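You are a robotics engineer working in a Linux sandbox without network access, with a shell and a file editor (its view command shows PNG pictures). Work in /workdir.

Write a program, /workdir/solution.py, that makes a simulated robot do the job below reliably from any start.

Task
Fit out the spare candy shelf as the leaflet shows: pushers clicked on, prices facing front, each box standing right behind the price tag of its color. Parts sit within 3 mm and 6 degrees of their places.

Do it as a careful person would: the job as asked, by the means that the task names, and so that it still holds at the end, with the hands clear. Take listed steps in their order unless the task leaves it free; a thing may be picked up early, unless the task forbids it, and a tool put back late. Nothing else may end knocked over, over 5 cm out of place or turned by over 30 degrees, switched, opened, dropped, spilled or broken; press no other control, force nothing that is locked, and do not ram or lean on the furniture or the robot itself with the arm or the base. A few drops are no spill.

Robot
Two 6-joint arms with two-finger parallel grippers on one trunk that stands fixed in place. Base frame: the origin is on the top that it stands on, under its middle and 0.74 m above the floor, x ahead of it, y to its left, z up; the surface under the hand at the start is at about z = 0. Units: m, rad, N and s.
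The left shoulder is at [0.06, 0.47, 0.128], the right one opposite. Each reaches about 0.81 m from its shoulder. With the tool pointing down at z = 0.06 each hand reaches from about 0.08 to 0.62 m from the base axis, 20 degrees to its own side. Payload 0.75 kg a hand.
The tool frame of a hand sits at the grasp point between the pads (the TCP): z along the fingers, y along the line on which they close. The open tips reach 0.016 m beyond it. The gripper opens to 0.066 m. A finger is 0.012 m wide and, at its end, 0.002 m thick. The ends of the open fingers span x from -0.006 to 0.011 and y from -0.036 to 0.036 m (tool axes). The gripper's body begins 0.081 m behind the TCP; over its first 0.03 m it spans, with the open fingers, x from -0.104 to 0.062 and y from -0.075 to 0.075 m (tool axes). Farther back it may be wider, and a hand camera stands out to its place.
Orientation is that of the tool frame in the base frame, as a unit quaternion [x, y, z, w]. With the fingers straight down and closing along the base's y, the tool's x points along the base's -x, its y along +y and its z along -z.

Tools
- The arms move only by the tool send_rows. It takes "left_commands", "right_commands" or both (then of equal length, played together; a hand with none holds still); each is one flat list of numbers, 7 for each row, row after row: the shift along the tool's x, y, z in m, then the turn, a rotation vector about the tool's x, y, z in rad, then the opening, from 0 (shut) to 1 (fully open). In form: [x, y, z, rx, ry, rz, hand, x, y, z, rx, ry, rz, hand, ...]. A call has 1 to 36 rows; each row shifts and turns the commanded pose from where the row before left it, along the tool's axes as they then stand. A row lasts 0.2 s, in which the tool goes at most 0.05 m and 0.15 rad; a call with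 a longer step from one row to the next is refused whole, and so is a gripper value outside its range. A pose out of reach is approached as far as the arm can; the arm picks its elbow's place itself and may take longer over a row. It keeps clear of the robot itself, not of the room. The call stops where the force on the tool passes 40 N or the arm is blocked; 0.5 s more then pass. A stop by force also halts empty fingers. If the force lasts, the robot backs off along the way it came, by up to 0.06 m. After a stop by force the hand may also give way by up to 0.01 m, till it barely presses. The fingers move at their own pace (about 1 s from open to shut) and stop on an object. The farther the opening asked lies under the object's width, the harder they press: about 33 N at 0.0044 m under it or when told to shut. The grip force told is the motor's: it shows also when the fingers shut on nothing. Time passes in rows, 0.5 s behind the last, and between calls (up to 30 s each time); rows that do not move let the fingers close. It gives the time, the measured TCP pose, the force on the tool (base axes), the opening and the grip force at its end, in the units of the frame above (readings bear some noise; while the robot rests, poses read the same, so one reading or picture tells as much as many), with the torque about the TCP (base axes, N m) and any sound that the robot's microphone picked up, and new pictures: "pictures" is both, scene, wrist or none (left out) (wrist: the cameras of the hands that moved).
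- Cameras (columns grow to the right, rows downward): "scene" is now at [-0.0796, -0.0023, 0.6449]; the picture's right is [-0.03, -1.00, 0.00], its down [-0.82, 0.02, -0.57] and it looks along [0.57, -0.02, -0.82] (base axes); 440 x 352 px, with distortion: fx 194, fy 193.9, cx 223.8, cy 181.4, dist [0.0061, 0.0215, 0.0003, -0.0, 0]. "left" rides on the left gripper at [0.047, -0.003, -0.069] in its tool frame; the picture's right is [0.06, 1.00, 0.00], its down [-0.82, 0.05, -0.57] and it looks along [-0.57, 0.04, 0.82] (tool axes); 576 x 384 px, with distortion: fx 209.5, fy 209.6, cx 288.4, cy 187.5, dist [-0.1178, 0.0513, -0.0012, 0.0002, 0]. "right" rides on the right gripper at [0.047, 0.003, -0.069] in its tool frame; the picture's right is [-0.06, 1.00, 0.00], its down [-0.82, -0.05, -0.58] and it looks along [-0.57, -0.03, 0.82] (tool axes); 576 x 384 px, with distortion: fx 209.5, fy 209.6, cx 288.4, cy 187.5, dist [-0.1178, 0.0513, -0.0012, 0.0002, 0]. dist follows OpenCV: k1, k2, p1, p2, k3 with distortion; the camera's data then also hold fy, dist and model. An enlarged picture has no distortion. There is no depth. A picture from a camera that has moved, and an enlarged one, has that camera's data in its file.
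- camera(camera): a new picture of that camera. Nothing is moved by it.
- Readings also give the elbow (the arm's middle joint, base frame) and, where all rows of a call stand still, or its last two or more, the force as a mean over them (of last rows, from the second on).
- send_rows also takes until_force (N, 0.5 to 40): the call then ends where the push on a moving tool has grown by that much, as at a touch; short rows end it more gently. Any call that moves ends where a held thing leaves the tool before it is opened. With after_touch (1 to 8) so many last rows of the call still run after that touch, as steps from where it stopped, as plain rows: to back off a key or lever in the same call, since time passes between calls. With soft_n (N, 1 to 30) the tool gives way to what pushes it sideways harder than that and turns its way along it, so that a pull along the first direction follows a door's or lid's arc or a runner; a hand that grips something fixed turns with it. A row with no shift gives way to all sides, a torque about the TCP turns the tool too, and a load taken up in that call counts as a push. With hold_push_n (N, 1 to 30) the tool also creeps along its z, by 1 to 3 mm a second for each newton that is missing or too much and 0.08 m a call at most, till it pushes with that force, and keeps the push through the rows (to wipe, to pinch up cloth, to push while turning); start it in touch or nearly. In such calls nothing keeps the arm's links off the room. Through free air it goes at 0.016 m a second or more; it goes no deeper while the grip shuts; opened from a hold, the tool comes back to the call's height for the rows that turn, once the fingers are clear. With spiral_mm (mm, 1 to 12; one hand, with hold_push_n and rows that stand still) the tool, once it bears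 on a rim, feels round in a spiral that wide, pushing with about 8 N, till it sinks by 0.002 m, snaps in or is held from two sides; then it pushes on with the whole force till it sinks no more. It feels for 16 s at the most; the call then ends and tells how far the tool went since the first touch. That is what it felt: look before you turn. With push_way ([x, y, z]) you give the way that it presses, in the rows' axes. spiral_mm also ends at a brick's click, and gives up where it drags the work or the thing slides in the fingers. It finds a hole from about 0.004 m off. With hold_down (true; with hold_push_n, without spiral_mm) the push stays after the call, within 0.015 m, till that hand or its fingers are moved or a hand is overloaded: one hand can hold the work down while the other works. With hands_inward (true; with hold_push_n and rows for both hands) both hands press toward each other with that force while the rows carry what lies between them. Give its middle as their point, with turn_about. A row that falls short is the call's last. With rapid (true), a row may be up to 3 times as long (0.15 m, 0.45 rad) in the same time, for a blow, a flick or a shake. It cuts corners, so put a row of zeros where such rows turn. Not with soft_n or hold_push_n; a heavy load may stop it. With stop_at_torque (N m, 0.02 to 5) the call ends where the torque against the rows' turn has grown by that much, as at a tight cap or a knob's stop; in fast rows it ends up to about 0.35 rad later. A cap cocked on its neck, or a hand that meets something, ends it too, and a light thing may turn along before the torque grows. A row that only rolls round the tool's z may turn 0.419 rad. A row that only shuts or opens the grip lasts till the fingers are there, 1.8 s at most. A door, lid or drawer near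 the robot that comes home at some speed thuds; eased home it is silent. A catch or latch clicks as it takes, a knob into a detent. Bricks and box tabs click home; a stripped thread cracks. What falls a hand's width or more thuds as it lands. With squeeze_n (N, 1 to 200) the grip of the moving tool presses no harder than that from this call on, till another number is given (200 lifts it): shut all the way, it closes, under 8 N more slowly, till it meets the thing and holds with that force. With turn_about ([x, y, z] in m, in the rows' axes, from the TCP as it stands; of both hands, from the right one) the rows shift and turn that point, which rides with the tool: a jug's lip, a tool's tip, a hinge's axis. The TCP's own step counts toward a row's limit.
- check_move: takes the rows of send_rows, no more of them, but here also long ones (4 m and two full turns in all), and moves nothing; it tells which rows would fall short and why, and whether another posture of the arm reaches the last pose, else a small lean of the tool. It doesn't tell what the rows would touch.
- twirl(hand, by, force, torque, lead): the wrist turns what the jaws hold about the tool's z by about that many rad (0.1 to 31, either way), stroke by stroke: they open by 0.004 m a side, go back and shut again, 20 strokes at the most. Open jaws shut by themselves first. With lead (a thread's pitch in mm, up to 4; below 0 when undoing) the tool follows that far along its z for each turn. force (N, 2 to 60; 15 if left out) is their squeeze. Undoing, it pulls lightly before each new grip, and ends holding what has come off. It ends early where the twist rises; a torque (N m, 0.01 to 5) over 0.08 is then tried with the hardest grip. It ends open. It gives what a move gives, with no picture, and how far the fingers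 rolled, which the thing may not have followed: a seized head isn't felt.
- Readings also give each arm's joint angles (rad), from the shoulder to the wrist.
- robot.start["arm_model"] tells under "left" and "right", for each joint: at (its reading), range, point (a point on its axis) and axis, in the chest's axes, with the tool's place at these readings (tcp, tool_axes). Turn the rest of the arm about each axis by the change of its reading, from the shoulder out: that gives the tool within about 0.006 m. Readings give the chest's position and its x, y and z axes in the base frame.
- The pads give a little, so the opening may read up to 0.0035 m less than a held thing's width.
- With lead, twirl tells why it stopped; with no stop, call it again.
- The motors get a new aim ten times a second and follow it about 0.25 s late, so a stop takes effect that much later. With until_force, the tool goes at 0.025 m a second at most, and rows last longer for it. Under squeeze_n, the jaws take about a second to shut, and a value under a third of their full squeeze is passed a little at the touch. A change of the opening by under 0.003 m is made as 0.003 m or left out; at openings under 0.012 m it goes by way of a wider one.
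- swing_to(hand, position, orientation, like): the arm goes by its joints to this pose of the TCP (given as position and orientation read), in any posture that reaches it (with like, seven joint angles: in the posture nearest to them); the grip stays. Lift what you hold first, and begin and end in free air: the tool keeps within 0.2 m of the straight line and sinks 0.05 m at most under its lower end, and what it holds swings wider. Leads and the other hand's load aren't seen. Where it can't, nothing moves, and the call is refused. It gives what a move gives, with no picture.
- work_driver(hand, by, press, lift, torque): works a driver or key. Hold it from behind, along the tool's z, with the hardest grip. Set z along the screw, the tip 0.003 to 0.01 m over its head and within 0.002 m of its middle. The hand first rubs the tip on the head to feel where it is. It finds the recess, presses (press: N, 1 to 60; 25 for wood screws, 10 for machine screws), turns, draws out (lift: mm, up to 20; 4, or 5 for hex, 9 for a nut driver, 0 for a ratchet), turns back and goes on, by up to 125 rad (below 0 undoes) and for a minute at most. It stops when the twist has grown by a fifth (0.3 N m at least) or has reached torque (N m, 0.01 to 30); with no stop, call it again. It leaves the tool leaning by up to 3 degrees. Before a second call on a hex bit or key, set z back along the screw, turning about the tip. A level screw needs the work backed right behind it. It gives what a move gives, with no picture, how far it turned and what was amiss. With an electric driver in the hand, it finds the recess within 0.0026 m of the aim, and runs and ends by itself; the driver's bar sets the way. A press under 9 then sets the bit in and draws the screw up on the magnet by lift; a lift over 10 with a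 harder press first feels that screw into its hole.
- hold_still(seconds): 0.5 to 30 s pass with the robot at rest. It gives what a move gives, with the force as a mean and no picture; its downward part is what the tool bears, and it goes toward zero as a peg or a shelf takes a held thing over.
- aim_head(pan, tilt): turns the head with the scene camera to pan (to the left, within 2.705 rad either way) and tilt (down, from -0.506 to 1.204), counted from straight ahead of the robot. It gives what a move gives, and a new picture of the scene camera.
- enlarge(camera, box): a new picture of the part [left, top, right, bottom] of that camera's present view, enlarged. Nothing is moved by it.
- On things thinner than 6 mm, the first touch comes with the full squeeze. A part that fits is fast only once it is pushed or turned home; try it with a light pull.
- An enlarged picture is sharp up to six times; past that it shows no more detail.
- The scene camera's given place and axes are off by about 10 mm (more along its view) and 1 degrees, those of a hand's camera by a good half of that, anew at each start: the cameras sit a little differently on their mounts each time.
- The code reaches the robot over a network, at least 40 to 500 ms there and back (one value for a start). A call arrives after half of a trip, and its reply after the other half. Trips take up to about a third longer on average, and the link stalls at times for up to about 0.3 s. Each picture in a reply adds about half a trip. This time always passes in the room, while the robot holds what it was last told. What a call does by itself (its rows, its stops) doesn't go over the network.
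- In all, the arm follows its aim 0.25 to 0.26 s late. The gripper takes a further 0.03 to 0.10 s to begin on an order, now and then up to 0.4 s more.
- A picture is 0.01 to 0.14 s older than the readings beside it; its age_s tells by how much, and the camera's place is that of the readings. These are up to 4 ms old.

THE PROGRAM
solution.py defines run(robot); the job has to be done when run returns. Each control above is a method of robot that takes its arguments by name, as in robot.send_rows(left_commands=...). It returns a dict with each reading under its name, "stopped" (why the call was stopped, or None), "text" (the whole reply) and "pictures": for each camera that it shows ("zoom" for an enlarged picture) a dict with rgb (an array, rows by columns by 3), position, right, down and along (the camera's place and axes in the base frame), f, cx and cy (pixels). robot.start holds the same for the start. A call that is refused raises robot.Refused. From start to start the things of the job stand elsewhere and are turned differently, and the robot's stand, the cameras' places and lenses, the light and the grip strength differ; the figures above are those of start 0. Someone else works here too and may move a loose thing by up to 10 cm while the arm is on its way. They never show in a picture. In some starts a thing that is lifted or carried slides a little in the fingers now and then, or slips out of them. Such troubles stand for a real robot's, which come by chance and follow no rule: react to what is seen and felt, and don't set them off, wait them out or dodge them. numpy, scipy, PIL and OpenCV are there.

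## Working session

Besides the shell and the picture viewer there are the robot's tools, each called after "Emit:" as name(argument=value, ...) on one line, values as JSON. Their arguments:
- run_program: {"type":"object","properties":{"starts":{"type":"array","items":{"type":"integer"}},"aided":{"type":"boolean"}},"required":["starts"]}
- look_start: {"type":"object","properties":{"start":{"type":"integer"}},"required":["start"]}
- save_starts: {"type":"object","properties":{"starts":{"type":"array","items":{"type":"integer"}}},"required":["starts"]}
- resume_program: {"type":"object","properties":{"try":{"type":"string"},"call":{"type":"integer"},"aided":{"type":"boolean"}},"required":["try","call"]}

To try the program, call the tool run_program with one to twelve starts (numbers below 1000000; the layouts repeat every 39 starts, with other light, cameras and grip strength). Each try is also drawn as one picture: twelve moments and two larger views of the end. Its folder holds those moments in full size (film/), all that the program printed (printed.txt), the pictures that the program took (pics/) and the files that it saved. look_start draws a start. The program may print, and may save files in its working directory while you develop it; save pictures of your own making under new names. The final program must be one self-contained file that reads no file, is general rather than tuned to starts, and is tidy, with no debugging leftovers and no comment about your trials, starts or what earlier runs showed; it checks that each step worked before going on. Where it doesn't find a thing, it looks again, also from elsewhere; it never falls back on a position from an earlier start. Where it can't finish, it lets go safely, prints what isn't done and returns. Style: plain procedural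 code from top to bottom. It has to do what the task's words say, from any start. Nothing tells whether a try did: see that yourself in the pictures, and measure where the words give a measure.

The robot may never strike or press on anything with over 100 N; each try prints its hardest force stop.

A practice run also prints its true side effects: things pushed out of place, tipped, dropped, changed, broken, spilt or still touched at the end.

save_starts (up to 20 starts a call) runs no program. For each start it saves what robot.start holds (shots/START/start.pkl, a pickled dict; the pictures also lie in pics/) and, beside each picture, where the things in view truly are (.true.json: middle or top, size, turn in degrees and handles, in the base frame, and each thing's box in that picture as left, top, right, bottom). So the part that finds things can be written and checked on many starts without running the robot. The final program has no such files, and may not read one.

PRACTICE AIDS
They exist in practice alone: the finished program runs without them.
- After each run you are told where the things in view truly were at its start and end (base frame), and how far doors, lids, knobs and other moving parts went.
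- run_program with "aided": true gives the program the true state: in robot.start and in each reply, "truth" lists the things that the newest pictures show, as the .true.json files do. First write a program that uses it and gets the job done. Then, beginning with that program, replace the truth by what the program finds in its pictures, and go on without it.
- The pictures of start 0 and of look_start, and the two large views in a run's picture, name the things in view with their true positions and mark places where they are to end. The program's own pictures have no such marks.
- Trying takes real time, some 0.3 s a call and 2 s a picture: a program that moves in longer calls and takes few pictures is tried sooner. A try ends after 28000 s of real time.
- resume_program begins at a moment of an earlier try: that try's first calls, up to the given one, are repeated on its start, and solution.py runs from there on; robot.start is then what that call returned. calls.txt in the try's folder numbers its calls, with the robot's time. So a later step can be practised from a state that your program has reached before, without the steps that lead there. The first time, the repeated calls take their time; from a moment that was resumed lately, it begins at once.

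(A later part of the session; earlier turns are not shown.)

```bash
cd /workdir && cat src/a_geometry.py src/b_shapes.py
```

```text
"""Fits out the spare candy shelf: dividers, pushers, price tags and boxes, in the leaflet's order.

Poses are 4 x 4 matrices in a world frame that lies on the table, close to the robot's base frame.
"""
import itertools

import cv2
import numpy as np
from scipy.optimize import least_squares
from scipy.spatial import ConvexHull
from scipy.spatial.transform import Rotation

MM = 0.001
DEG = np.pi / 180
X, Y, Z = np.eye(3)
inv = np.linalg.inv
norm = np.linalg.norm


# ---------------------------------------------------------------- poses

def shift(x=0.0, y=0.0, z=0.0):
    T = np.eye(4)
    T[:3, 3] = x, y, z
    return T


def turn(axis, angle):
    """Turn about the axis 0, 1 or 2; many angles give many poses."""
    i, j = (axis + 1) % 3, (axis + 2) % 3
    T = np.tile(np.eye(4), np.shape(angle) + (1, 1))
    T[..., i, i] = T[..., j, j] = np.cos(angle)
    T[..., j, i] = np.sin(angle)
    T[..., i, j] = -np.sin(angle)
    return T


def frame(rotation, position=(0, 0, 0)):
    T = shift(*position)
    T[:3, :3] = rotation
    return T


def from_step(step):
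    """Pose from a shift and a rotation vector."""
    return frame(cv2.Rodrigues(np.array(step[3:], float))[0], step[:3])


def to_step(T):
    return np.r_[T[:3, 3], Rotation.from_matrix(T[:3, :3]).as_rotvec()]


def apply(T, points):
    return np.asarray(points) @ np.swapaxes(T[..., :3, :3], -1, -2) + T[..., None, :3, 3]


def unit(v):
    return v / np.maximum(norm(v, axis=-1, keepdims=True), 1e-12)


def spread(shifts, turns):
    """Six tolerances from millimetres and degrees."""
    return np.r_[np.ones(3) * shifts * MM, np.ones(3) * turns * DEG]


def adjoint(T):
    """Carries a small step from the frame T to the frame that T is given in."""
    R = T[:3, :3]
    return np.block([[R, np.cross(T[:3, 3], R.T).T], [np.zeros((3, 3)), R]])


# ---------------------------------------------------------------- arm kinematics

HANDS = ('left', 'right')
OTHER = {'left': 'right', 'right': 'left'}
SIDE = {'left': 1, 'right': -1}
SHOULDER = {hand: np.array([0.06, 0.47 * SIDE[hand], 0.128]) for hand in HANDS}
UPPER_ARM, FOREARM, TOOL = 0.30594, 0.3, 0.1998
JOINT_LOW = np.array([-2.9, -1.55, 0.3, -2.95, 0.25, -2.95])
JOINT_HIGH = np.array([2.9, 1.38, 2.8, 2.95, 2.14, 2.95])
JOINT_ZERO = np.array([0, 0.1957, -0.1957, 0, -0.0005, 0])
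DOWN = turn(1, np.pi)
OPENING = 0.066


def links(hand, q):
    """Frames of the elbow, the wrist and the tool at the joint angles q."""
    q = np.moveaxis(q, -1, 0)
    elbow = shift(*SHOULDER[hand]) @ turn(2, q[0]) @ turn(1, q[1]) @ shift(z=UPPER_ARM)
    wrist = elbow @ turn(1, q[2]) @ shift(z=FOREARM)
    return elbow, wrist, wrist @ turn(2, q[3]) @ turn(1, q[4]) @ turn(2, q[5]) @ shift(z=TOOL)


def angles(hand, T):
    """Joint angles of a tool pose. Out of reach, the elbow comes out straight."""
    w = np.moveaxis(T[..., :3, 3] - T[..., :3, 2] * TOOL - SHOULDER[hand], -1, 0)
    bend = np.arccos(np.clip(((w * w).sum(0) - UPPER_ARM ** 2 - FOREARM ** 2) / (2 * UPPER_ARM * FOREARM), -1, 1))
    waist = np.arctan2(w[1], w[0])
    lean = np.arctan2(np.hypot(w[0], w[1]), w[2]) - np.arctan2(FOREARM * np.sin(bend), UPPER_ARM + FOREARM * np.cos(bend))
    M = turn(1, -lean - bend) @ turn(2, -waist) @ T
    return np.stack([waist, lean, bend, np.arctan2(M[..., 1, 2], M[..., 0, 2]), np.arccos(np.clip(M[..., 2, 2], -1, 1)),
                     np.arctan2(M[..., 2, 1], -M[..., 2, 0])], -1)


def joint_room(q):
    """Distance to the nearest joint limit."""
    return np.minimum(q - JOINT_LOW, JOINT_HIGH - q).min(-1)


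# ---------------------------------------------------------------- shapes of the things (millimetres)

FACES = 10


def solid(points, edges='outline', rounding=0.5, sign=1, weight=1.0, opaque=True):
    """A convex piece. Its edges show as 'outline', 'all', 'top' or 'none'; sign -1 is darker than its ground."""
    points = np.array(points, float) * MM
    planes = ConvexHull(points).equations
    planes = planes[np.unique(np.round(planes, 5) + 0.0, axis=0, return_index=True)[1]]
    return dict(points=points, planes=planes, edges=edges, rounding=rounding * MM, sign=sign, weight=weight, opaque=opaque)


def block(xs, ys, zs, **looks):
    return solid(list(itertools.product(xs, ys, zs)), **looks)


def prism(outline, ys, **looks):
    return solid([(x, y, z) for x, z in outline for y in ys], **looks)


def edge_samples(piece, spacing):
    """Rows of place, direction, both face normals and the looks, along the edges of a piece."""
    rows = []
    for a, b in itertools.combinations(piece['planes'][np.argsort(-piece['planes'][:, 2])], 2):
        ends = piece['points'][(abs(piece['points'] @ np.c_[a[:3], b[:3]] + [a[3], b[3]]) < 1e-6).all(1)]
        if len(ends) < 2 or (piece['edges'] == 'top' and a[2] < 0.5):
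            continue
        length = norm(ends[1] - ends[0])
        if length < 0.0025 or a[:3] @ b[:3] > 0.9:
            continue
        count = max(2, int(length / spacing + 0.4))
        margin = min(0.25, (piece['rounding'] + 0.0005) / length)
        inset = piece['rounding'] * (a[:3] + b[:3]) / (1 + a[:3] @ b[:3])
        for share in margin + (1 - 2 * margin) * (np.arange(count) + 0.5) / count:
            rows.append([*(ends[0] + (ends[1] - ends[0]) * share - inset), *unit(ends[1] - ends[0]), *a[:3], *b[:3],
                         piece['rounding'], piece['sign'], piece['weight'], piece['edges'] != 'outline', piece['edges'] == 'top'])
    return rows


def rest_poses(corners, middle):
    """Upright first, then the other ways in which a thing lies firmly on a level top, its middle over the origin."""
    planes = solid(corners / MM)['planes']
    poses = [shift(*-middle[:2])]
    for plane in planes[abs(planes[:, 2]) < 0.99]:
        height = -(plane[:3] @ middle + plane[3])
        if np.sort(-(planes[:, :3] @ middle + planes[:, 3]) / np.maximum(planes[:, :3] @ plane[:3], 1e-6))[0] > height - 1e-6:
            R = Rotation.align_vectors([-Z], [plane[:3]])[0].as_matrix()
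            pose = frame(R, height * Z - R @ middle)
            foot = apply(pose, corners)
            if np.linalg.svd(foot[foot[:, 2] < 1e-5, :2])[1][1] > 0.2 * height:
                poses.append(pose)
    return poses


def middle_of(model, T):
    return apply(T, [model['middle']])[0]


def leaning_poses(model):
    """The ways in which a thing may lie flat or across others, its middle over the origin."""
    tilts = [np.eye(4)] + [turn(axis, angle * DEG) for axis in (0, 1) for angle in (-40, -20, 20, 40)]
    poses = [tilt @ rest for rest in model['rests'] for tilt in tilts]
    return [shift(*-middle_of(model, T)[:2], -apply(T, model['corners'])[:, 2].min()) @ T for T in poses]


def shape(pieces, spacing=0.003, colour='white', tint=(0.33, 0.33, 0.33), lax=0.0):
    """A thing made of convex pieces. Its colour stands out by tint; lax lets edges of any other contrast count."""
    rows = np.array([row for piece in pieces if piece['edges'] != 'none' for row in edge_samples(piece, spacing)])
    opaque = [piece for piece in pieces if piece['opaque']]
    corners = np.concatenate([piece['points'] for piece in opaque])
    middle = np.average([piece['points'].mean(0) for piece in opaque], 0, [ConvexHull(piece['points']).volume for piece in opaque])
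    return dict(points=rows[:, :3], along=rows[:, 3:6], upper=rows[:, 6:9], lower=rows[:, 9:12], rounding=rows[:, 12],
                sign=rows[:, 13], weight=rows[:, 14], creased=rows[:, 15] > 0, top=rows[:, 16] > 0,
                planes=np.array([np.resize(piece['planes'], (FACES, 4)) for piece in opaque]),
                pieces=[piece['points'] for piece in opaque], corners=corners, middle=middle, size=norm(np.ptp(corners, axis=0)),
                rests=rest_poses(corners, middle), colour=colour, tint=np.array(tint, np.float32), lax=lax)


TRAY_FLOOR, RIM = 0.004, 0.018
LANES = (81, 0, -81)
GUIDES = (40.5, -40.5)
BOX_X = -85.9
FLOOR, STUD_X, PAD_TOP, STUD_TOP, HOLDER_X, HOLDER_TOP, REAR_GUIDE_TOP = 5, 60, 8.8, 16, -107.5, 20, 39.6


def shelf_shape():
    """x points to the back wall, y to the left; the origin lies under the middle of the floor."""
    wall = dict(rounding=0.6, sign=0, weight=0.5)
    pieces = [block((-103, 103), (-123, 123), (0.3, FLOOR), edges='none'),
              block((100, 103), (-123, 123), (0.3, 59.7), **wall), block((-103, -100), (-123, 123), (0.3, 21.8), **wall)]
    for side in (1, -1):
        pieces.append(prism([(-103, 0.3), (103, 0.3), (103, 43.5), (-98.2, 43.5), (-103, 21.8)], (120 * side, 123 * side), **wall))
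        for y in GUIDES:
            post = (y + 1.8 * side, y + 5 * side)
            pieces.append(block((92, 100), post, (FLOOR, REAR_GUIDE_TOP), edges='top', rounding=0.6))
            pieces.append(block((-100, -92), post, (FLOOR, 21.8), edges='top', rounding=0.6))
    for y in LANES:
        pieces += [block((-88, 100), (y - 3, y + 3), (FLOOR - 1, FLOOR), edges='top', rounding=0, sign=-1, opaque=False),
                   block((STUD_X - 15, STUD_X + 15), (y - 13, y + 13), (FLOOR, PAD_TOP), rounding=0.8, sign=-1),
                   block((STUD_X - 6.1, STUD_X + 6.1), (y - 6.1, y + 6.1), (PAD_TOP, 15.8), edges='top', rounding=1),
                   block((-111.9, -103), (y - 28.8, y + 28.8), (0, 19.8), rounding=0.8, sign=-1),
                   block((HOLDER_X - 1.9, HOLDER_X + 1.9), (y - 25.5, y + 25.5), (19, 20.1), edges='top', rounding=0, sign=-1,
                         opaque=False),
                   block((103, 123.6), (y - 21.8, y + 21.8), (6.5, 49.6), rounding=2.5, sign=-1, weight=0.5)]
    return shape(pieces)


TINTS = {'red': (0.6, -0.9, 0.0), 'green': (-0.7, 0.7, 0.0), 'yellow': (0.0, 0.7, -0.7)}
SHELF = shelf_shape()
LEAFLET = shape([prism([(0, 0), (3, 0), (156, 263.5), (153, 265)], (-210, 210))], 0.008, tint=(0.0, 0.3, 0.7), lax=0.5)
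DIVIDER = shape([prism([(-99.5, 4), (-95.5, 0), (95.5, 0), (99.5, 4), (99.5, 53), (94.5, 58), (-94.5, 58), (-99.5, 53)], (-1.5, 1.5),
                       sign=0, weight=0.5),
                 block((-93, 93), (-1.5, 1.5), (57, 58), edges='top', opaque=False)])
DIVIDER['weight'] = DIVIDER['weight'] * np.where(abs(DIVIDER['along'][:, 0]) < 0.9, 3, 1)
PUSHER = shape([block((-20.2, -16.4), (-28, 28), (0, 64), rounding=1.4),
                block((-16.4, 16.5), (-15, 15), (0, 14), edges='all', rounding=1.4),
                prism([(-16.4, 14), (11.4, 14), (-16.4, 40.2)], (-2, 2), edges='all')], 0.002, tint=(0.1, 0.3, 0.6), lax=0.4)
TAGS = {colour: shape([block((-1.5, 1.5), (-25, 25), (0, 38))], 0.002, colour, tint, 0.15) for colour, tint in TINTS.items()}
BOXES = {colour: shape([block((-13, 13), (-31, 31), (0, 92), edges='all')], 0.003, colour, tint, 0.3) for colour, tint in TINTS.items()}


def plane_distance(planes, points):
    """Distance of each point from the nearest piece, below zero inside it."""
    flat = planes.reshape(-1, 4).astype(np.float32)
    heights = flat[:, :3] @ points.reshape(-1, 3).T.astype(np.float32) + flat[:, 3:]
    return heights.reshape(len(planes), FACES, -1).max(1).min(0).reshape(points.shape[:-1])


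# ---------------------------------------------------------------- the robot as a set of balls (x, y, z, radius)

TIP = 0.016
PALM = np.array([(x, y, -86, 19) for x in (-6, 6) for y in range(-60, 61, 20)]
                + [(30, 0, -86, 14), (50, 0, -80, 15), (-45, 0, -118, 22), (-70, 0, -116, 29), (-88, 0, -108, 29)]
                + [(0, 0, z, 36) for z in (-120, -145, -170, -198)]) * MM
FINGER_BALLS = 78


def hand_balls(width):
    """The gripper in its tool frame, fingers first."""
    back = np.array([1.5, 4, 7, 10.5, 14.5, 19, 24.5, 31, 39, 48, 58, 68, 80]) * MM
    radius = np.clip(0.0008 + 0.195 * back, 0.0015, 0.0105)
    reach = np.minimum(0.006 + 0.36 * back, 0.029) - radius
    fingers = [np.c_[0.002 + rib * reach, side * (width / 2 + 0.085 * back + radius), TIP - back, radius]
               for side in (1, -1) for rib in (-1, 0, 1)]
    return np.concatenate(fingers + [PALM])


def moved(T, balls):
    centres = apply(T, balls[..., :3])
    return np.concatenate([centres, np.broadcast_to(balls[..., 3:], centres.shape[:-1] + (1,))], -1)


def arm_balls(hand, q):
    elbow, wrist, _ = links(hand, q)
    upper = np.array([(-0.03, 0, -back, 0.048) for back in (0, 0.05, 0.1, 0.15, 0.2, 0.25)])
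    fore = np.array([(0, 0, -back, 0.04) for back in (0.03, 0.07, 0.11, 0.15, 0.19, 0.23, 0.27)])
    return np.concatenate([moved(elbow, upper), moved(wrist, fore)], -2)


def ball_gap(a, b):
    """Least gap between two sets of balls; a may hold many sets."""
    squares = (a[..., :3] ** 2).sum(-1)[..., None] + (b[:, :3] ** 2).sum(-1) - 2 * a[..., :3] @ b[:, :3].T
    return (np.sqrt(np.maximum(squares, 0)) - a[..., 3:] - b[:, 3]).min((-1, -2))
```

```bash
cd /workdir && cat src/c_vision.py
```

```text
# ---------------------------------------------------------------- fitting shapes to pictures

def camera_place(picture):
    axes = np.c_[picture['right'], picture['down'], picture['along']]
    return frame(Rotation.from_matrix(axes).as_matrix(), picture['position'])


def make_view(picture, T, balls):
    """An enlarged picture, the camera's pose, and the robot's balls that may hide things in it."""
    return dict(rgb=picture['rgb'].astype(np.float32), f=picture['f'], centre=np.array([picture['cx'], picture['cy']]) - 0.5,
                T=T, balls=balls[norm(balls[:, :3] - T[:3, 3], axis=1) > balls[:, 3] + 0.006], blurs={})


def blurred(view, step):
    if step not in view['blurs']:
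        view['blurs'][step] = cv2.GaussianBlur(view['rgb'], (0, 0), 0.8 * step)
    return view['blurs'][step]


def project(view, points):
    """Pixels of points that are given in the camera's frame."""
    return points[..., :2] / np.maximum(points[..., 2:], 1e-3) * view['f'] + view['centre']


def pixels(view, points):
    return project(view, apply(inv(view['T']), points))


def at_height(view, uv, z):
    """The point at the height z that is seen at a pixel."""
    way = np.append((uv - view['centre']) / view['f'], np.ones(np.shape(uv)[:-1] + (1,)), -1) @ view['T'][:3, :3].T
    return view['T'][:3, 3] + way * (z - view['T'][2, 3]) / np.minimum(way[..., 2:], -1e-3)


def sample(image, uv):
    uv = uv.astype(np.float32)
    return cv2.remap(image, uv[..., 0], uv[..., 1], cv2.INTER_LINEAR, borderMode=cv2.BORDER_REPLICATE)


def behind_pieces(planes, eye, points, grow, skip):
    """Which points do the pieces, grown a little, hide from the eye? The first bit of each ray doesn't count."""
    ways = (eye - points).T.astype(np.float32)
    flat = planes.reshape(-1, 4).astype(np.float32)
    rate = flat[:, :3] @ ways
    share = -(flat[:, :3] @ points.T.astype(np.float32) + flat[:, 3:] - grow) / np.where(abs(rate) < 1e-9, 1e-9, rate)
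    enter = np.where(rate < -1e-9, share, -9).reshape(len(planes), FACES, -1).max(1)
    leave = np.where(rate >= -1e-9, share, 9).reshape(len(planes), FACES, -1).min(1)
    return (np.maximum(enter, skip / norm(ways, axis=0)) < np.minimum(leave, 1)).any(0)


def behind_balls(balls, eye, points):
    centres = balls[:, :3] - eye
    depth = np.clip(unit(points - eye) @ centres.T, 0, norm(points - eye, axis=1)[:, None])
    misses = (centres ** 2).sum(1) - 2 * depth * (unit(points - eye) @ centres.T) + depth ** 2
    return (misses < (balls[:, 3] + 0.002) ** 2).any(1)


def seen_edges(model, T, view, others):
    """The edge points of a shape at the pose T that a view shows, with pixels, outward normals and weights."""
    to_camera = inv(view['T']) @ T
    eye = inv(to_camera)[:3, 3]
    ray = unit(eye - model['points'])
    upper, lower = (model['upper'] * ray).sum(1), (model['lower'] * ray).sum(1)
    least = np.minimum(upper, lower)
    crease = (least > 0) & model['creased']
    keep = np.where(least > 0, np.where(crease, least > 0.02, least < 0.03), np.maximum(upper, lower) > 0)
    keep &= (~model['top'] | (upper > 0.15)) & (abs((model['along'] * ray).sum(1)) < 0.97)
    out = unit(np.cross(model['along'], ray))
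    out *= np.sign((out * (model['lower'] + np.where(crease, -1, 1)[:, None] * model['upper'])).sum(1))[:, None]
    ridge = unit(model['upper'] * np.where(model['top'], 0.3, 1)[:, None] + model['lower'])
    points = model['points'] + model['rounding'][:, None] * np.where(crease[:, None], ridge, out)
    local = apply(to_camera, points)
    uv = project(view, local)
    keep &= (local[:, 2] > 0.02) & (uv > 4).all(1) & (uv < np.array(view['rgb'].shape[1::-1]) - 5).all(1)
    i = np.flatnonzero(keep)
    if len(i):
        i = i[~behind_pieces(model['planes'], eye, points[i], -0.0003, 0.0012)]
    if len(i) and len(view['balls']):
        i = i[~behind_balls(view['balls'], view['T'][:3, 3], apply(T, points[i]))]
    if len(i) and len(others):
        i = i[~behind_pieces(others, view['T'][:3, 3], apply(T, points[i]), 0.0005, 0.002)]
    along = unit(project(view, apply(to_camera, points[i] + 1e-4 * model['along'][i])) - uv[i])
    normal = np.c_[-along[:, 1], along[:, 0]]
    normal *= np.sign(((project(view, apply(to_camera, points[i] + 1e-4 * out[i])) - uv[i]) * normal).sum(1))[:, None]
    inner = crease[i] & ~model['top'][i]
    return dict(points=points[i], uv=uv[i], normal=normal, inner=inner, sign=np.where(inner, 0, model['sign'][i]),
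                weight=model['weight'][i] * np.where(inner, 0.3, 1) * np.clip(np.maximum(upper, lower)[i] / 0.25, 0.1, 1))


def find_edges(model, view, edges, reach):
    """How many pixels each edge lies from where it is expected, and how clear it is."""
    step = 1 if reach < 9 else 2 if reach < 20 else 4
    count = int(np.ceil(reach / step)) + 2
    offsets = np.arange(-count, count + 1.0) * step
    uv = edges['uv'][:, None] + offsets[:, None] * edges['normal'][:, None]
    along = edges['normal'][:, None, ::-1] * [step, -step]
    profile = sum(sample(blurred(view, step), uv + k * along) for k in (-1.5, 0, 1.5)) / 3
    drop = profile[:, :-2] - profile[:, 2:]
    strength = np.maximum(drop @ model['tint'] * edges['sign'][:, None],
                          norm(drop, axis=2) * 0.6 * np.where(edges['sign'], model['lax'], 1)[:, None])
    level = profile[:, 2:-2].mean(2) + 40
    before, here, after = strength[:, :-2], strength[:, 1:-1], strength[:, 2:]
    peak = (here >= before) & (here > after)
    best = np.arange(len(uv)), (peak * here / (here + 0.15 * level) * np.exp(-0.7 * (offsets[2:-2] / reach) ** 2)).argmax(1)
    fine = 0.5 * (before - after)[best] / np.minimum((before - 2 * here + after)[best], -1e-9)
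    return offsets[2:-2][best[1]] + step * np.clip(fine, -0.5, 0.5), peak[best] * np.clip((here[best] / level[best] - 0.025) / 0.1, 0, 1)


def belief(T, axes, tolerances):
    """Information about a pose T, from tolerances along and about the axes of another frame."""
    rows = adjoint(inv(axes) @ T) / tolerances[:, None]
    return rows.T @ rows


def fit(model, T, views, others, prior, reaches=(4, 2.5, 1.5, 1, 0.6), start=None):
    """Refines a pose on the edges in the views; reaches are in millimetres.

    Gives the pose, the share of its visible edges that were found, and the pose's information matrix.
    """
    expected, share, information = T, 0.0, prior
    T = T if start is None else start
    for reach in reaches:
        found = []
        for view in views:
            edges = seen_edges(model, T, view, others)
            if len(edges['uv']) >= 6:
                scale = view['f'] * MM / np.median(norm(apply(T, edges['points']) - view['T'][:3, 3], axis=1))
                span = np.clip(reach * scale, 2, 48)
                offset, clear = find_edges(model, view, edges, span)
                found.append((view, edges, edges['uv'] + offset[:, None] * edges['normal'], clear * edges['weight'], span, scale))
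        if not found:
            return T, 0.0, prior
        for _ in range(3):
            information, slope, matched = prior, prior @ to_step(inv(expected) @ T), 0.0
            for view, edges, goal, weight, span, scale in found:
                to_camera = inv(view['T']) @ T
                local = apply(to_camera, edges['points'])
                error = ((project(view, local) - goal) * edges['normal']).sum(1)
                pull = np.c_[edges['normal'], -(edges['normal'] * local[:, :2]).sum(1) / local[:, 2]] * view['f'] / local[:, 2:]
                pull = pull @ to_camera[:3, :3]
                rows = np.c_[pull, np.cross(edges['points'], pull)]
                trust = weight / (1 + (error / (0.35 * span)) ** 2) ** 2 / (0.5 * span) ** 2
                information = information + rows.T @ (rows * trust[:, None])
                slope = slope + rows.T @ (trust * error)
                matched += (weight * np.exp(-(error / max(1.2, 0.5 * scale)) ** 2)).sum()
            T = T @ from_step(-np.linalg.solve(information, slope))
        share = matched / (sum(item[1]['weight'].sum() for item in found) + 4)
    return T, share, information


def stain(view, colour, most=1):
    """How much each pixel looks like the stuff of a thing: 0 is not at all, 1 or more is clearly."""
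    if colour not in view:
        image = blurred(view, 1)
        r, g, b = np.moveaxis(np.log(image + 15), -1, 0)
        warm, sunny = r - g, g - b
        if colour == 'red':
            value = np.minimum(warm - 1.6 * sunny - 0.05, warm - 0.15) / 0.15
        elif colour == 'green':
            value = np.minimum(-warm - 0.08, sunny - 0.04) / 0.12
        elif colour == 'yellow':
            value = np.minimum(np.minimum(sunny - 2 * warm - 0.08, sunny - 0.18), 2 * warm + 0.25) / 0.15
        elif colour == 'grey':
            value = np.minimum((0.2 - (r - b)) / 0.15, (np.percentile(g, 90) - 0.1 - g) / 0.2)
        else:
            value = np.minimum((0.33 - abs(r - b - 0.05)) / 0.12, (b - np.percentile(g, 80) + 0.5) / 0.2)
        view[colour] = value
    return np.clip(view[colour], 0, most)


def outline_mask(model, T, view, grow=0):
    mask = np.zeros(view['rgb'].shape[:2], np.uint8)
    for piece in model['pieces']:
        corners = np.clip(pixels(view, apply(T, piece)), -3000, 3000)
        cv2.fillConvexPoly(mask, cv2.convexHull(np.round(corners).astype(np.int32)), 1)
    return cv2.dilate(mask, np.ones((2 * grow + 1,) * 2)) > 0


def slopes(image, step):
    """Soft unit gradients of an image, blurred for a search in steps of so many pixels."""
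    soft = cv2.GaussianBlur(image, (0, 0), max(0.7, 0.55 * step))
    gradient = np.dstack([cv2.Sobel(soft, cv2.CV_32F, 1, 0), cv2.Sobel(soft, cv2.CV_32F, 0, 1)]) * max(step, 1.3) / 8
    return gradient / (norm(gradient, axis=2, keepdims=True) + 0.12)


def ranked(results):
    return sorted(results, key=lambda result: -result[0])


def search(model, poses, view, image, others, span, step, count):
    """Slides the shape in each of the poses over an image that is bright on it; gives the best places."""
    middle = middle_of(model, poses[0])
    gradient = slopes(image, step * view['f'] / norm(middle - view['T'][:3, 3]))
    line = np.arange(-span, span + 1e-6, step)
    slides = np.array(list(itertools.product(line, line))) @ np.array([X, Y])
    flow = pixels(view, middle + slides) - pixels(view, middle[None])
    results = []
    for T in poses:
        edges = seen_edges(model, T, view, others)
        i = np.flatnonzero(~edges['inner'])
        i = i[::len(i) // 90 + 1]
        if len(i) > 8:
            drop = -(sample(gradient, edges['uv'][i] + flow[:, None]) * edges['normal'][i]).sum(2)
            drop = np.where(edges['sign'][i], np.maximum(drop * edges['sign'][i], 0), abs(drop))
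            score = (drop ** 2 @ edges['weight'][i]) / (edges['weight'][i].sum() + 10)
            results.append((score.max(), shift(*slides[score.argmax()]) @ T))
    return [T for _, T in ranked(results)[:count]]


def likeness(model, T, views, others):
    """How well the views bear out a shape at the pose T: its edges are there, with its colour inside them."""
    scores, weights = [0.0], [8.0]
    for view in views:
        edges = seen_edges(model, T, view, others)
        if len(edges['uv']) >= 6:
            scale = view['f'] * MM / norm(middle_of(model, T) - view['T'][:3, 3])
            offset, clear = find_edges(model, view, edges, max(2, 1.5 * scale))
            inside = edges['uv'] - edges['normal'] * np.clip(1.3 * scale, 1, 3)
            lining = np.where(edges['sign'], sample(stain(view, model['colour']), inside[None])[0], 1)
            scores += list(clear * np.exp(-(offset / max(1.2, 0.8 * scale)) ** 2) * (0.3 + 0.7 * lining))
            weights += list(edges['weight'])
    return np.average(scores, weights=weights)


def peaks(image, apart, least, count):
    """The highest places of an image, as pixels."""
    image, found = image.astype(np.float32), []
    while len(found) < count and image.max() > least:
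        row, column = np.unravel_index(image.argmax(), image.shape)
        cv2.circle(image, (int(column), int(row)), apart, 0, -1)
        found.append(np.array([column, row], float))
    return found


def blobs(model, view, free, count):
    """The free pixels at which a patch of a thing's colour and size stands out most from its ground."""
    scale = 16 * view['T'][2, 3] / (-view['T'][2, 2] * view['f'] * model['size'])
    layers = np.dstack([np.log(view['rgb'] + 15), 0.3 * stain(view, model['colour']) * free])
    small = cv2.GaussianBlur(cv2.resize(layers, None, fx=scale, fy=scale, interpolation=cv2.INTER_AREA), (0, 0), 0.8)
    ring = [np.roll(small, (round(10 * np.sin(angle)), round(10 * np.cos(angle))), (0, 1)) for angle in np.arange(0, 360, 30) * DEG]
    contrast = np.percentile(norm(small - np.array(ring), axis=3), 30, axis=0)
    return [(uv + 0.5) / scale for uv in peaks(contrast * small[..., 3], 5, 0.008, count)]


def blob_guesses(model, rests, view, spots, others):
    """Poses of a thing that suit the patches of its colour at these pixels."""
    image, guesses = stain(view, model['colour'], 2.5) + stain(view, model['colour']) / 2, []
    for uv in spots:
        poses = []
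        for rest in rests:
            spot = at_height(view, uv, middle_of(model, rest)[2] + TRAY_FLOOR)
            poses += list(shift(*spot[:2], TRAY_FLOOR) @ turn(2, np.arange(0, 360 if model is PUSHER else 180, 9) * DEG) @ rest)
        guesses += search(model, poses, view, image, others, 0.4 * model['size'], 0.0025, 4 + min(2 * len(rests), 20))
    return guesses


def line_guesses(view, free, heights, rolls):
    """Poses of a divider whose top edge lies on a straight line in the picture, with its ends at two of these heights."""
    lines = cv2.createLineSegmentDetector().detect(blurred(view, 1)[..., 2].astype(np.uint8))[0]
    guesses = []
    for ends in [] if lines is None else lines.reshape(-1, 2, 2):
        for pair in itertools.product(heights, heights) if free[tuple(ends.mean(0)[::-1].astype(int))] else []:
            a, b = at_height(view, ends, np.array(pair)[:, None])
            length = norm(b - a)
            if 0.08 < length < 0.215:
                line = shift(*(a + b) / 2) @ turn(2, np.arctan2(*(b - a)[1::-1])) @ turn(1, np.arcsin((a - b)[2] / length))
                guesses += [line @ turn(0, roll) @ shift(x * (0.096 - length / 2), 0, -0.058) for roll in rolls for x in (-1, 0, 1)]
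    return guesses


def best_poses(model, guesses, views, others, tolerances, least=0.2):
    """The guesses that fit best, refined, as pairs of likeness and pose."""
    results = []
    for guess in guesses:
        prior = belief(guess, shift(*middle_of(model, guess)), tolerances)
        T = fit(model, guess, views, others, prior, (6, 4, 2.5))[0]
        if likeness(model, T, views, others) >= least:
            T = fit(model, T, views, others, prior, (2.5, 1.5, 1))[0]
            results.append((likeness(model, T, views, others), T))
    return ranked(results)


def print_bands(model, T, view, others):
    """How busy the print is, and how pure the colour, in the lower, middle and upper band of a thing's front; NaN where hidden."""
    low, high = model['corners'].min(0), model['corners'].max(0)
    heights = np.array([[0.2], [0.51], [0.78]]) + np.linspace(-0.1, 0.1, 6)
    points = apply(T, [(low[0], y * high[1], z * high[2]) for z in heights.ravel() for y in np.linspace(-0.7, 0.7, 36)])
    eye, uv = view['T'][:3, 3], pixels(view, points)
    seen = ~behind_pieces(others, eye, points, 0.0005, 0.002) & ~behind_balls(view['balls'], eye, points)
    seen &= (uv > 4).all(1) & (uv < np.array(view['rgb'].shape[1::-1]) - 5).all(1) & (unit(points - eye) @ T[:3, 0] > 0.3)
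    if seen.mean() < 0.3 or sample(stain(view, model['colour']), uv[None])[0, seen].mean() < 0.15:
        return np.full((2, 3), np.nan)
    face = sample(blurred(view, 1), uv.reshape(heights.size, -1, 2))
    busy = norm(np.log(face + 20) - cv2.blur(np.log(face + 20), (7, 1)), axis=2).ravel()
    purity = (face @ model['tint']).ravel()
    purity = np.clip(purity / max(np.percentile(purity[seen], 85), 10), 0, 1)
    bands = [seen & (np.arange(len(seen)) * 3 // len(seen) == band) for band in range(3)]
    return np.transpose([(np.percentile(busy[i], 82), purity[i].mean()) if i.mean() > 0.1 else (np.nan, np.nan) for i in bands])
```

```bash
cd /workdir && cat src/d_motion.py
```

```text
# ---------------------------------------------------------------- driving the arms

PLAY = np.array([5, 10, 7.5, 2, 1.8, 4.5]) * 0.001
STIFFNESS = np.array([50, 240, 200, 33, 100, 10])
PARKED = np.array([0, -0.75, 2.2, 0, 1.6, 0])
MAST = np.array([(-0.25 * min(z, 0.25), 0, z, 0.055) for z in np.arange(0, 0.7, 0.05)])
FEET = np.array([(*SHOULDER[hand][:2], z, radius) for hand in HANDS for z, radius in ((-0.02, 0.11), (0.07, 0.075))])
SENSES = np.array(list(itertools.product((-1, 0, 1), repeat=6)))


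def jacobian(hand, q, point=np.eye(4)):
    """How a frame that rides on the tool moves along and about its own axes, for each joint."""
    T = links(hand, q + np.r_[np.zeros((1, 6)), np.eye(6) * 1e-5])[2] @ point
    D = inv(T[0]) @ T[1:]
    return np.c_[D[:, :3, 3], D[:, 2, 1], D[:, 0, 2], D[:, 1, 0]].T / 1e-5


def note_readings(arm, reply):
    """Merges the arm's pose and joint readings into one set of joint angles."""
    hand, mirror = arm['hand'], -SIDE[arm['hand']]
    q = angles(hand, frame(Rotation.from_quat(reply[hand + '_orientation']).as_matrix(), reply[hand + '_position']))
    read = np.array(reply[hand + '_joint angles'])[[0, 1, 3, 4, 5, 6]] * [mirror, 1, 1, mirror, 1, mirror] + JOINT_ZERO
    rows = jacobian(hand, q) * 0.0008 / spread(0.07, 0.07)[:, None]
    arm['q'] = q + np.linalg.solve(rows.T @ rows + np.eye(6), (read - q + np.pi) % (2 * np.pi) - np.pi)
    arm['width'] = reply[hand + '_grip_width']


def new_arm(hand, start):
    """'errors' holds how far the arm's foot, its six joints and its camera lie from their readings."""
    arm = dict(hand=hand, errors=np.zeros(18), lead=np.zeros(6), opening=OPENING, part=None)
    note_readings(arm, start)
    arm['aim'] = arm['q']
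    arm['mount'] = inv(links(hand, arm['q'])[2]) @ camera_place(start['pictures'][hand])
    return arm


def tool_pose(arm, q=None):
    q = arm['q'] if q is None else q
    return from_step(arm['errors'][:6]) @ links(arm['hand'], q + arm['errors'][6:12])[2]


def joints_for(arm, T):
    return angles(arm['hand'], inv(from_step(arm['errors'][:6])) @ T) - arm['errors'][6:12]


def camera_mount(arm):
    return arm['mount'] @ from_step(arm['errors'][12:])


def holder(world, part):
    return next((arm for arm in world['arms'].values() if arm['part'] is part), None)


def part_pose(world, part):
    arm = holder(world, part)
    return tool_pose(arm) @ arm['grip'] if arm else part['pose']


def row_lengths(hand, path):
    """The steps of a path of joint angles, in rows of an easy speed."""
    T = links(hand, path)[2]
    steps = inv(T[:-1]) @ T[1:]
    return np.maximum(norm(steps[:, :3, 3], axis=1) / 0.036, Rotation.from_matrix(steps[:, :3, :3]).magnitude() / 0.12)


def between(path, places):
    return np.stack([np.interp(places, np.arange(len(path)), joint) for joint in np.transpose(path)], -1)


def command(world, arm, aims, **options):
    """Sends the rows that take the arm's aim through these joint angles. Raises RuntimeError if anything goes amiss."""
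    hand = arm['hand']
    aims = np.r_[[arm['aim']], aims]
    pieces = np.ceil(row_lengths(hand, aims) / 1.15 + 1e-6).astype(int)
    T = links(hand, between(aims, np.r_[0, np.cumsum(np.repeat(1 / pieces, pieces))]))[2]
    rows = np.array([[*to_step(step), arm['opening'] / OPENING] for step in inv(T[:-1]) @ T[1:]])
    for first in range(0, len(rows), 36):
        try:
            reply = world['robot'].send_rows(**{hand + '_commands': rows[first:first + 36].ravel().tolist()}, **options)
        except world['robot'].Refused as refusal:
            raise RuntimeError(f'a move of the {hand} arm was refused: {refusal}')
        world['heard'] += str(reply.get('heard', ''))
        arm['aim'] = angles(hand, T[min(first + 36, len(rows))])
        trouble = reply['stopped'] or next((key for key in reply if 'reach' in key), None)
        if trouble:
            note_readings(arm, reply)
            arm['aim'], arm['lead'] = arm['q'], np.zeros(6)
        for each in world['arms'].values():
            note_readings(each, reply)
            if each['part'] and each['width'] < 0.8 * each['held'] - 0.0006:
                trouble = f"the {each['part']['name']} slipped out"
                each['part'].update(pose=None, fallen=True)
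                each['part'] = None
        if trouble:
            raise RuntimeError(f'the {hand} arm stopped: {trouble}')
    arm['aim'] = aims[-1]
    return reply


def drive(world, arm, path, pace=1.0):
    """Leads the joints along a path, each ahead of it by its play."""
    fine = between(path, np.linspace(0, len(path) - 1, 121))
    run = np.r_[0, np.cumsum(row_lengths(arm['hand'], fine) + 1e-9)]
    count = int(np.ceil(run[-1] / pace))
    knots = np.r_[0, 0.35, 1:count, count - 0.35, count] / count if count > 1 else np.array([0, 1.0])
    path = between(fine, np.interp(knots * run[-1], run, np.arange(121)))
    leads = [arm['lead']]
    for step in np.diff(path, axis=0):
        leads.append(np.where(abs(step) > 5e-4, np.sign(step) * PLAY, leads[-1]))
    reply = command(world, arm, np.r_[path + [leads[1], *leads[1:]], [path[-1] + leads[-1]] * 2])
    arm['lead'], arm['aim'] = leads[-1], arm['q'] + leads[-1]
    return reply


def straight(arm, start, goal):
    """Joint angles along a straight line between two tool poses."""
    step = to_step(inv(start) @ goal)
    return joints_for(arm, np.array([start @ from_step(step * share) for share in np.linspace(0, 1, 13)]))


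def slide(world, arm, goal, pace=0.5):
    path = straight(arm, tool_pose(arm), goal)
    if joint_room(path).min() < -0.1 or abs(np.diff(path, axis=0)).max() > 0.5:
        raise RuntimeError(f"the {arm['hand']} arm can't reach along its way")
    drive(world, arm, path, pace)


def glide(world, arm, point, goal, tolerances):
    """Brings a frame on the tool toward a goal nearby, by shifting the aim: small turns of it would come in jerks.

    Each joint follows only once its aim leads it by its play, so all ways in which they may move or rest are tried.
    """
    hand, before, lead = arm['hand'], arm['q'], arm['lead']
    miss = to_step(inv(tool_pose(arm) @ point) @ goal) / tolerances
    miss = (miss - np.clip(miss, -0.4, 0.4)) * [1, 1, 1, 0, 0, 0]
    effect = jacobian(hand, before + arm['errors'][6:12], point) / tolerances[:, None]
    rates = inv(jacobian(hand, arm['aim']))[:, :3]
    low, high = np.minimum(lead, -PLAY), np.maximum(lead, PLAY)
    rows = np.swapaxes((effect * abs(SENSES)[:, None]) @ rates, 1, 2)
    wanted = miss - (abs(SENSES) * (lead - np.where(SENSES > 0, high, low))) @ effect.T
    pushes = np.linalg.solve(rows @ np.swapaxes(rows, 1, 2) + np.eye(3) / 0.015 ** 2, rows @ wanted[..., None])[..., 0]
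    wound = lead + pushes @ rates.T
    steps = wound - np.clip(wound, low, high)
    doubt = 0.08 * PLAY * (steps * lead < 0) * norm(effect, axis=0)
    best = (((miss - steps @ effect.T) ** 2).sum(1) + (doubt ** 2).sum(1) + (norm(pushes, axis=1) / 0.015) ** 2).argmin()
    shares = [*np.linspace(0, 1, 2 + int(norm(pushes[best]) / 0.008))[1:], 1, 1, 1]
    reply = command(world, arm, angles(hand, links(hand, arm['aim'])[2] @ np.array([shift(*pushes[best] * k) for k in shares])))
    went = arm['q'] - before
    arm['lead'] = np.where(abs(went) > 0.0012, np.sign(went) * PLAY, np.clip(wound[best] - went, -2 * PLAY, 2 * PLAY))
    return reply


def missed(arm, point, goal, tolerances):
    """How many of its tolerances a frame on the tool is off a goal, along and about the goal's axes."""
    return abs(to_step(inv(goal) @ tool_pose(arm) @ point)) / tolerances


def settle(world, arm, point, goal, tolerances):
    for _ in range(7):
        if missed(arm, point, goal, tolerances)[:3].max() < 1:
            return
        glide(world, arm, point, goal, tolerances)


def line_up(world, arm, point, goal, tolerances, way):
    """Comes to a goal along the vector way, again and again till the turn is right as well."""
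    aimed = goal
    for _ in range(5):
        slide(world, arm, shift(*-way) @ aimed @ inv(point), 0.3)
        slide(world, arm, shift(*-way / 3) @ aimed @ inv(point), 0.2)
        glide(world, arm, point, goal, tolerances)
        if missed(arm, point, goal, tolerances)[3:].max() < 1:
            break
        aimed = aimed @ from_step(to_step(inv(tool_pose(arm) @ point) @ goal) * [0, 0, 0, 0.7, 0.7, 0.7])
    settle(world, arm, point, goal, tolerances)


def set_grip(world, arm, opening, **options):
    arm['opening'] = opening
    command(world, arm, [arm['aim']] * 2, **options)


def relax(world, arm):
    """Takes the aim back to where the arm is, so that it pushes no more."""
    arm['lead'] = np.zeros(6)
    command(world, arm, [arm['q']] * 2)


# ---------------------------------------------------------------- keeping clear

def placed(model, T):
    return model['planes'] @ inv(T)


def obstacles(world, *ignored):
    """The faces of all known things."""
    things = [(SHELF, world['shelf']), (LEAFLET, world['leaflet'])]
    things += [(part['model'], part_pose(world, part)) for part in world['parts'] if not any(part is other for other in ignored)]
    return np.concatenate([np.zeros((0, FACES, 4))] + [placed(model, T) for model, T in things if T is not None])


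def robot_balls(arm, q=None, width=None):
    q = arm['q'] if q is None else q
    links_balls = moved(from_step(arm['errors'][:6]), arm_balls(arm['hand'], q + arm['errors'][6:12]))
    return np.concatenate([moved(tool_pose(arm, q), hand_balls(arm['width'] if width is None else width)), links_balls], -2)


def gap_to(planes, balls, floor=0.0):
    """Least gap between each set of balls and the table or the things with these faces."""
    near = np.concatenate([plane_distance(planes, balls[i:i + 60, :, :3]) for i in range(0, len(balls), 60)])
    return (np.minimum(near, balls[..., 2] - floor) - balls[..., 3]).min(1)


def gap_to_robot(world, arm, balls, with_other=True):
    other = robot_balls(world['arms'][OTHER[arm['hand']]]) if with_other else MAST
    hand = balls[:, :FINGER_BALLS + len(PALM)]
    return np.minimum(ball_gap(balls[:, ::2], np.r_[MAST, other[::2]]), ball_gap(hand[:, ::2], FEET))


def clearance(world, arm, path, with_other=True):
    """How far the arm, with what it holds, stays from everything else at each of these joint angles."""
    balls = robot_balls(arm, path)
    if arm['part']:
        points = arm['part']['model']['points'][::4]
        balls = np.concatenate([balls, moved(tool_pose(arm, path) @ arm['grip'], np.c_[points, 0 * points[:, 0]])], 1)
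    return np.minimum(gap_to(obstacles(world, arm['part']), balls, RIM), gap_to_robot(world, arm, balls, with_other))


def route(world, arm, goal):
    """A path of joint angles to the goal that keeps clear, by way of one higher place if need be."""
    start = arm['q']
    ends = tool_pose(arm, np.array([start, goal]))[:, :3, 3]
    ends_gap = clearance(world, arm, np.array([start, goal]))
    chance = np.random.default_rng(0)
    middles = start + (goal - start) * chance.uniform(0.05, 0.95, (150, 1))
    middles += chance.normal(0, [0.3, 0.25, 0.3, 0.4, 0.3, 0.3], (150, 6)) * chance.uniform(0.2, 1.5, (150, 1))
    middles = np.r_[[(start + goal) / 2], np.clip(middles - [0, 0.15, 0, 0, 0, 0], JOINT_LOW + 0.05, JOINT_HIGH - 0.05)]
    for middle in sorted(middles, key=lambda q: norm(q - start) + norm(goal - q)):
        for count in (11, 61):
            path = between([start, middle, goal], np.linspace(0, 2, count))
            away = norm(tool_pose(arm, path)[:, None, :3, 3] - ends, axis=2)
            if (clearance(world, arm, path) < np.minimum((ends_gap + 0.1 * away).min(1) - 0.003, 0.025)).any():
                break
        else:
            return [start, middle, goal]
    return None


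def travel(world, arm, goal):
    """Moves through free air to the joint angles goal; the other arm makes room if it is in the way."""
    other = world['arms'][OTHER[arm['hand']]]
    blocked = not other['part'] and ball_gap(robot_balls(arm, goal), robot_balls(other)) < 0.03
    path = None if blocked else route(world, arm, goal)
    if path is None and not other['part'] and norm(other['q'] - PARKED) > 0.2:
        way_out = route(world, other, PARKED)
        if way_out:
            drive(world, other, way_out)
        path = route(world, arm, goal)
    if path is None:
        raise RuntimeError(f"no free way for the {arm['hand']} arm")
    drive(world, arm, path, 0.7 if arm['part'] else 1.0)


def park(world):
    for arm in world['arms'].values():
        if not arm['part'] and norm(arm['q'] - PARKED) > 0.2:
            travel(world, arm, PARKED)
```

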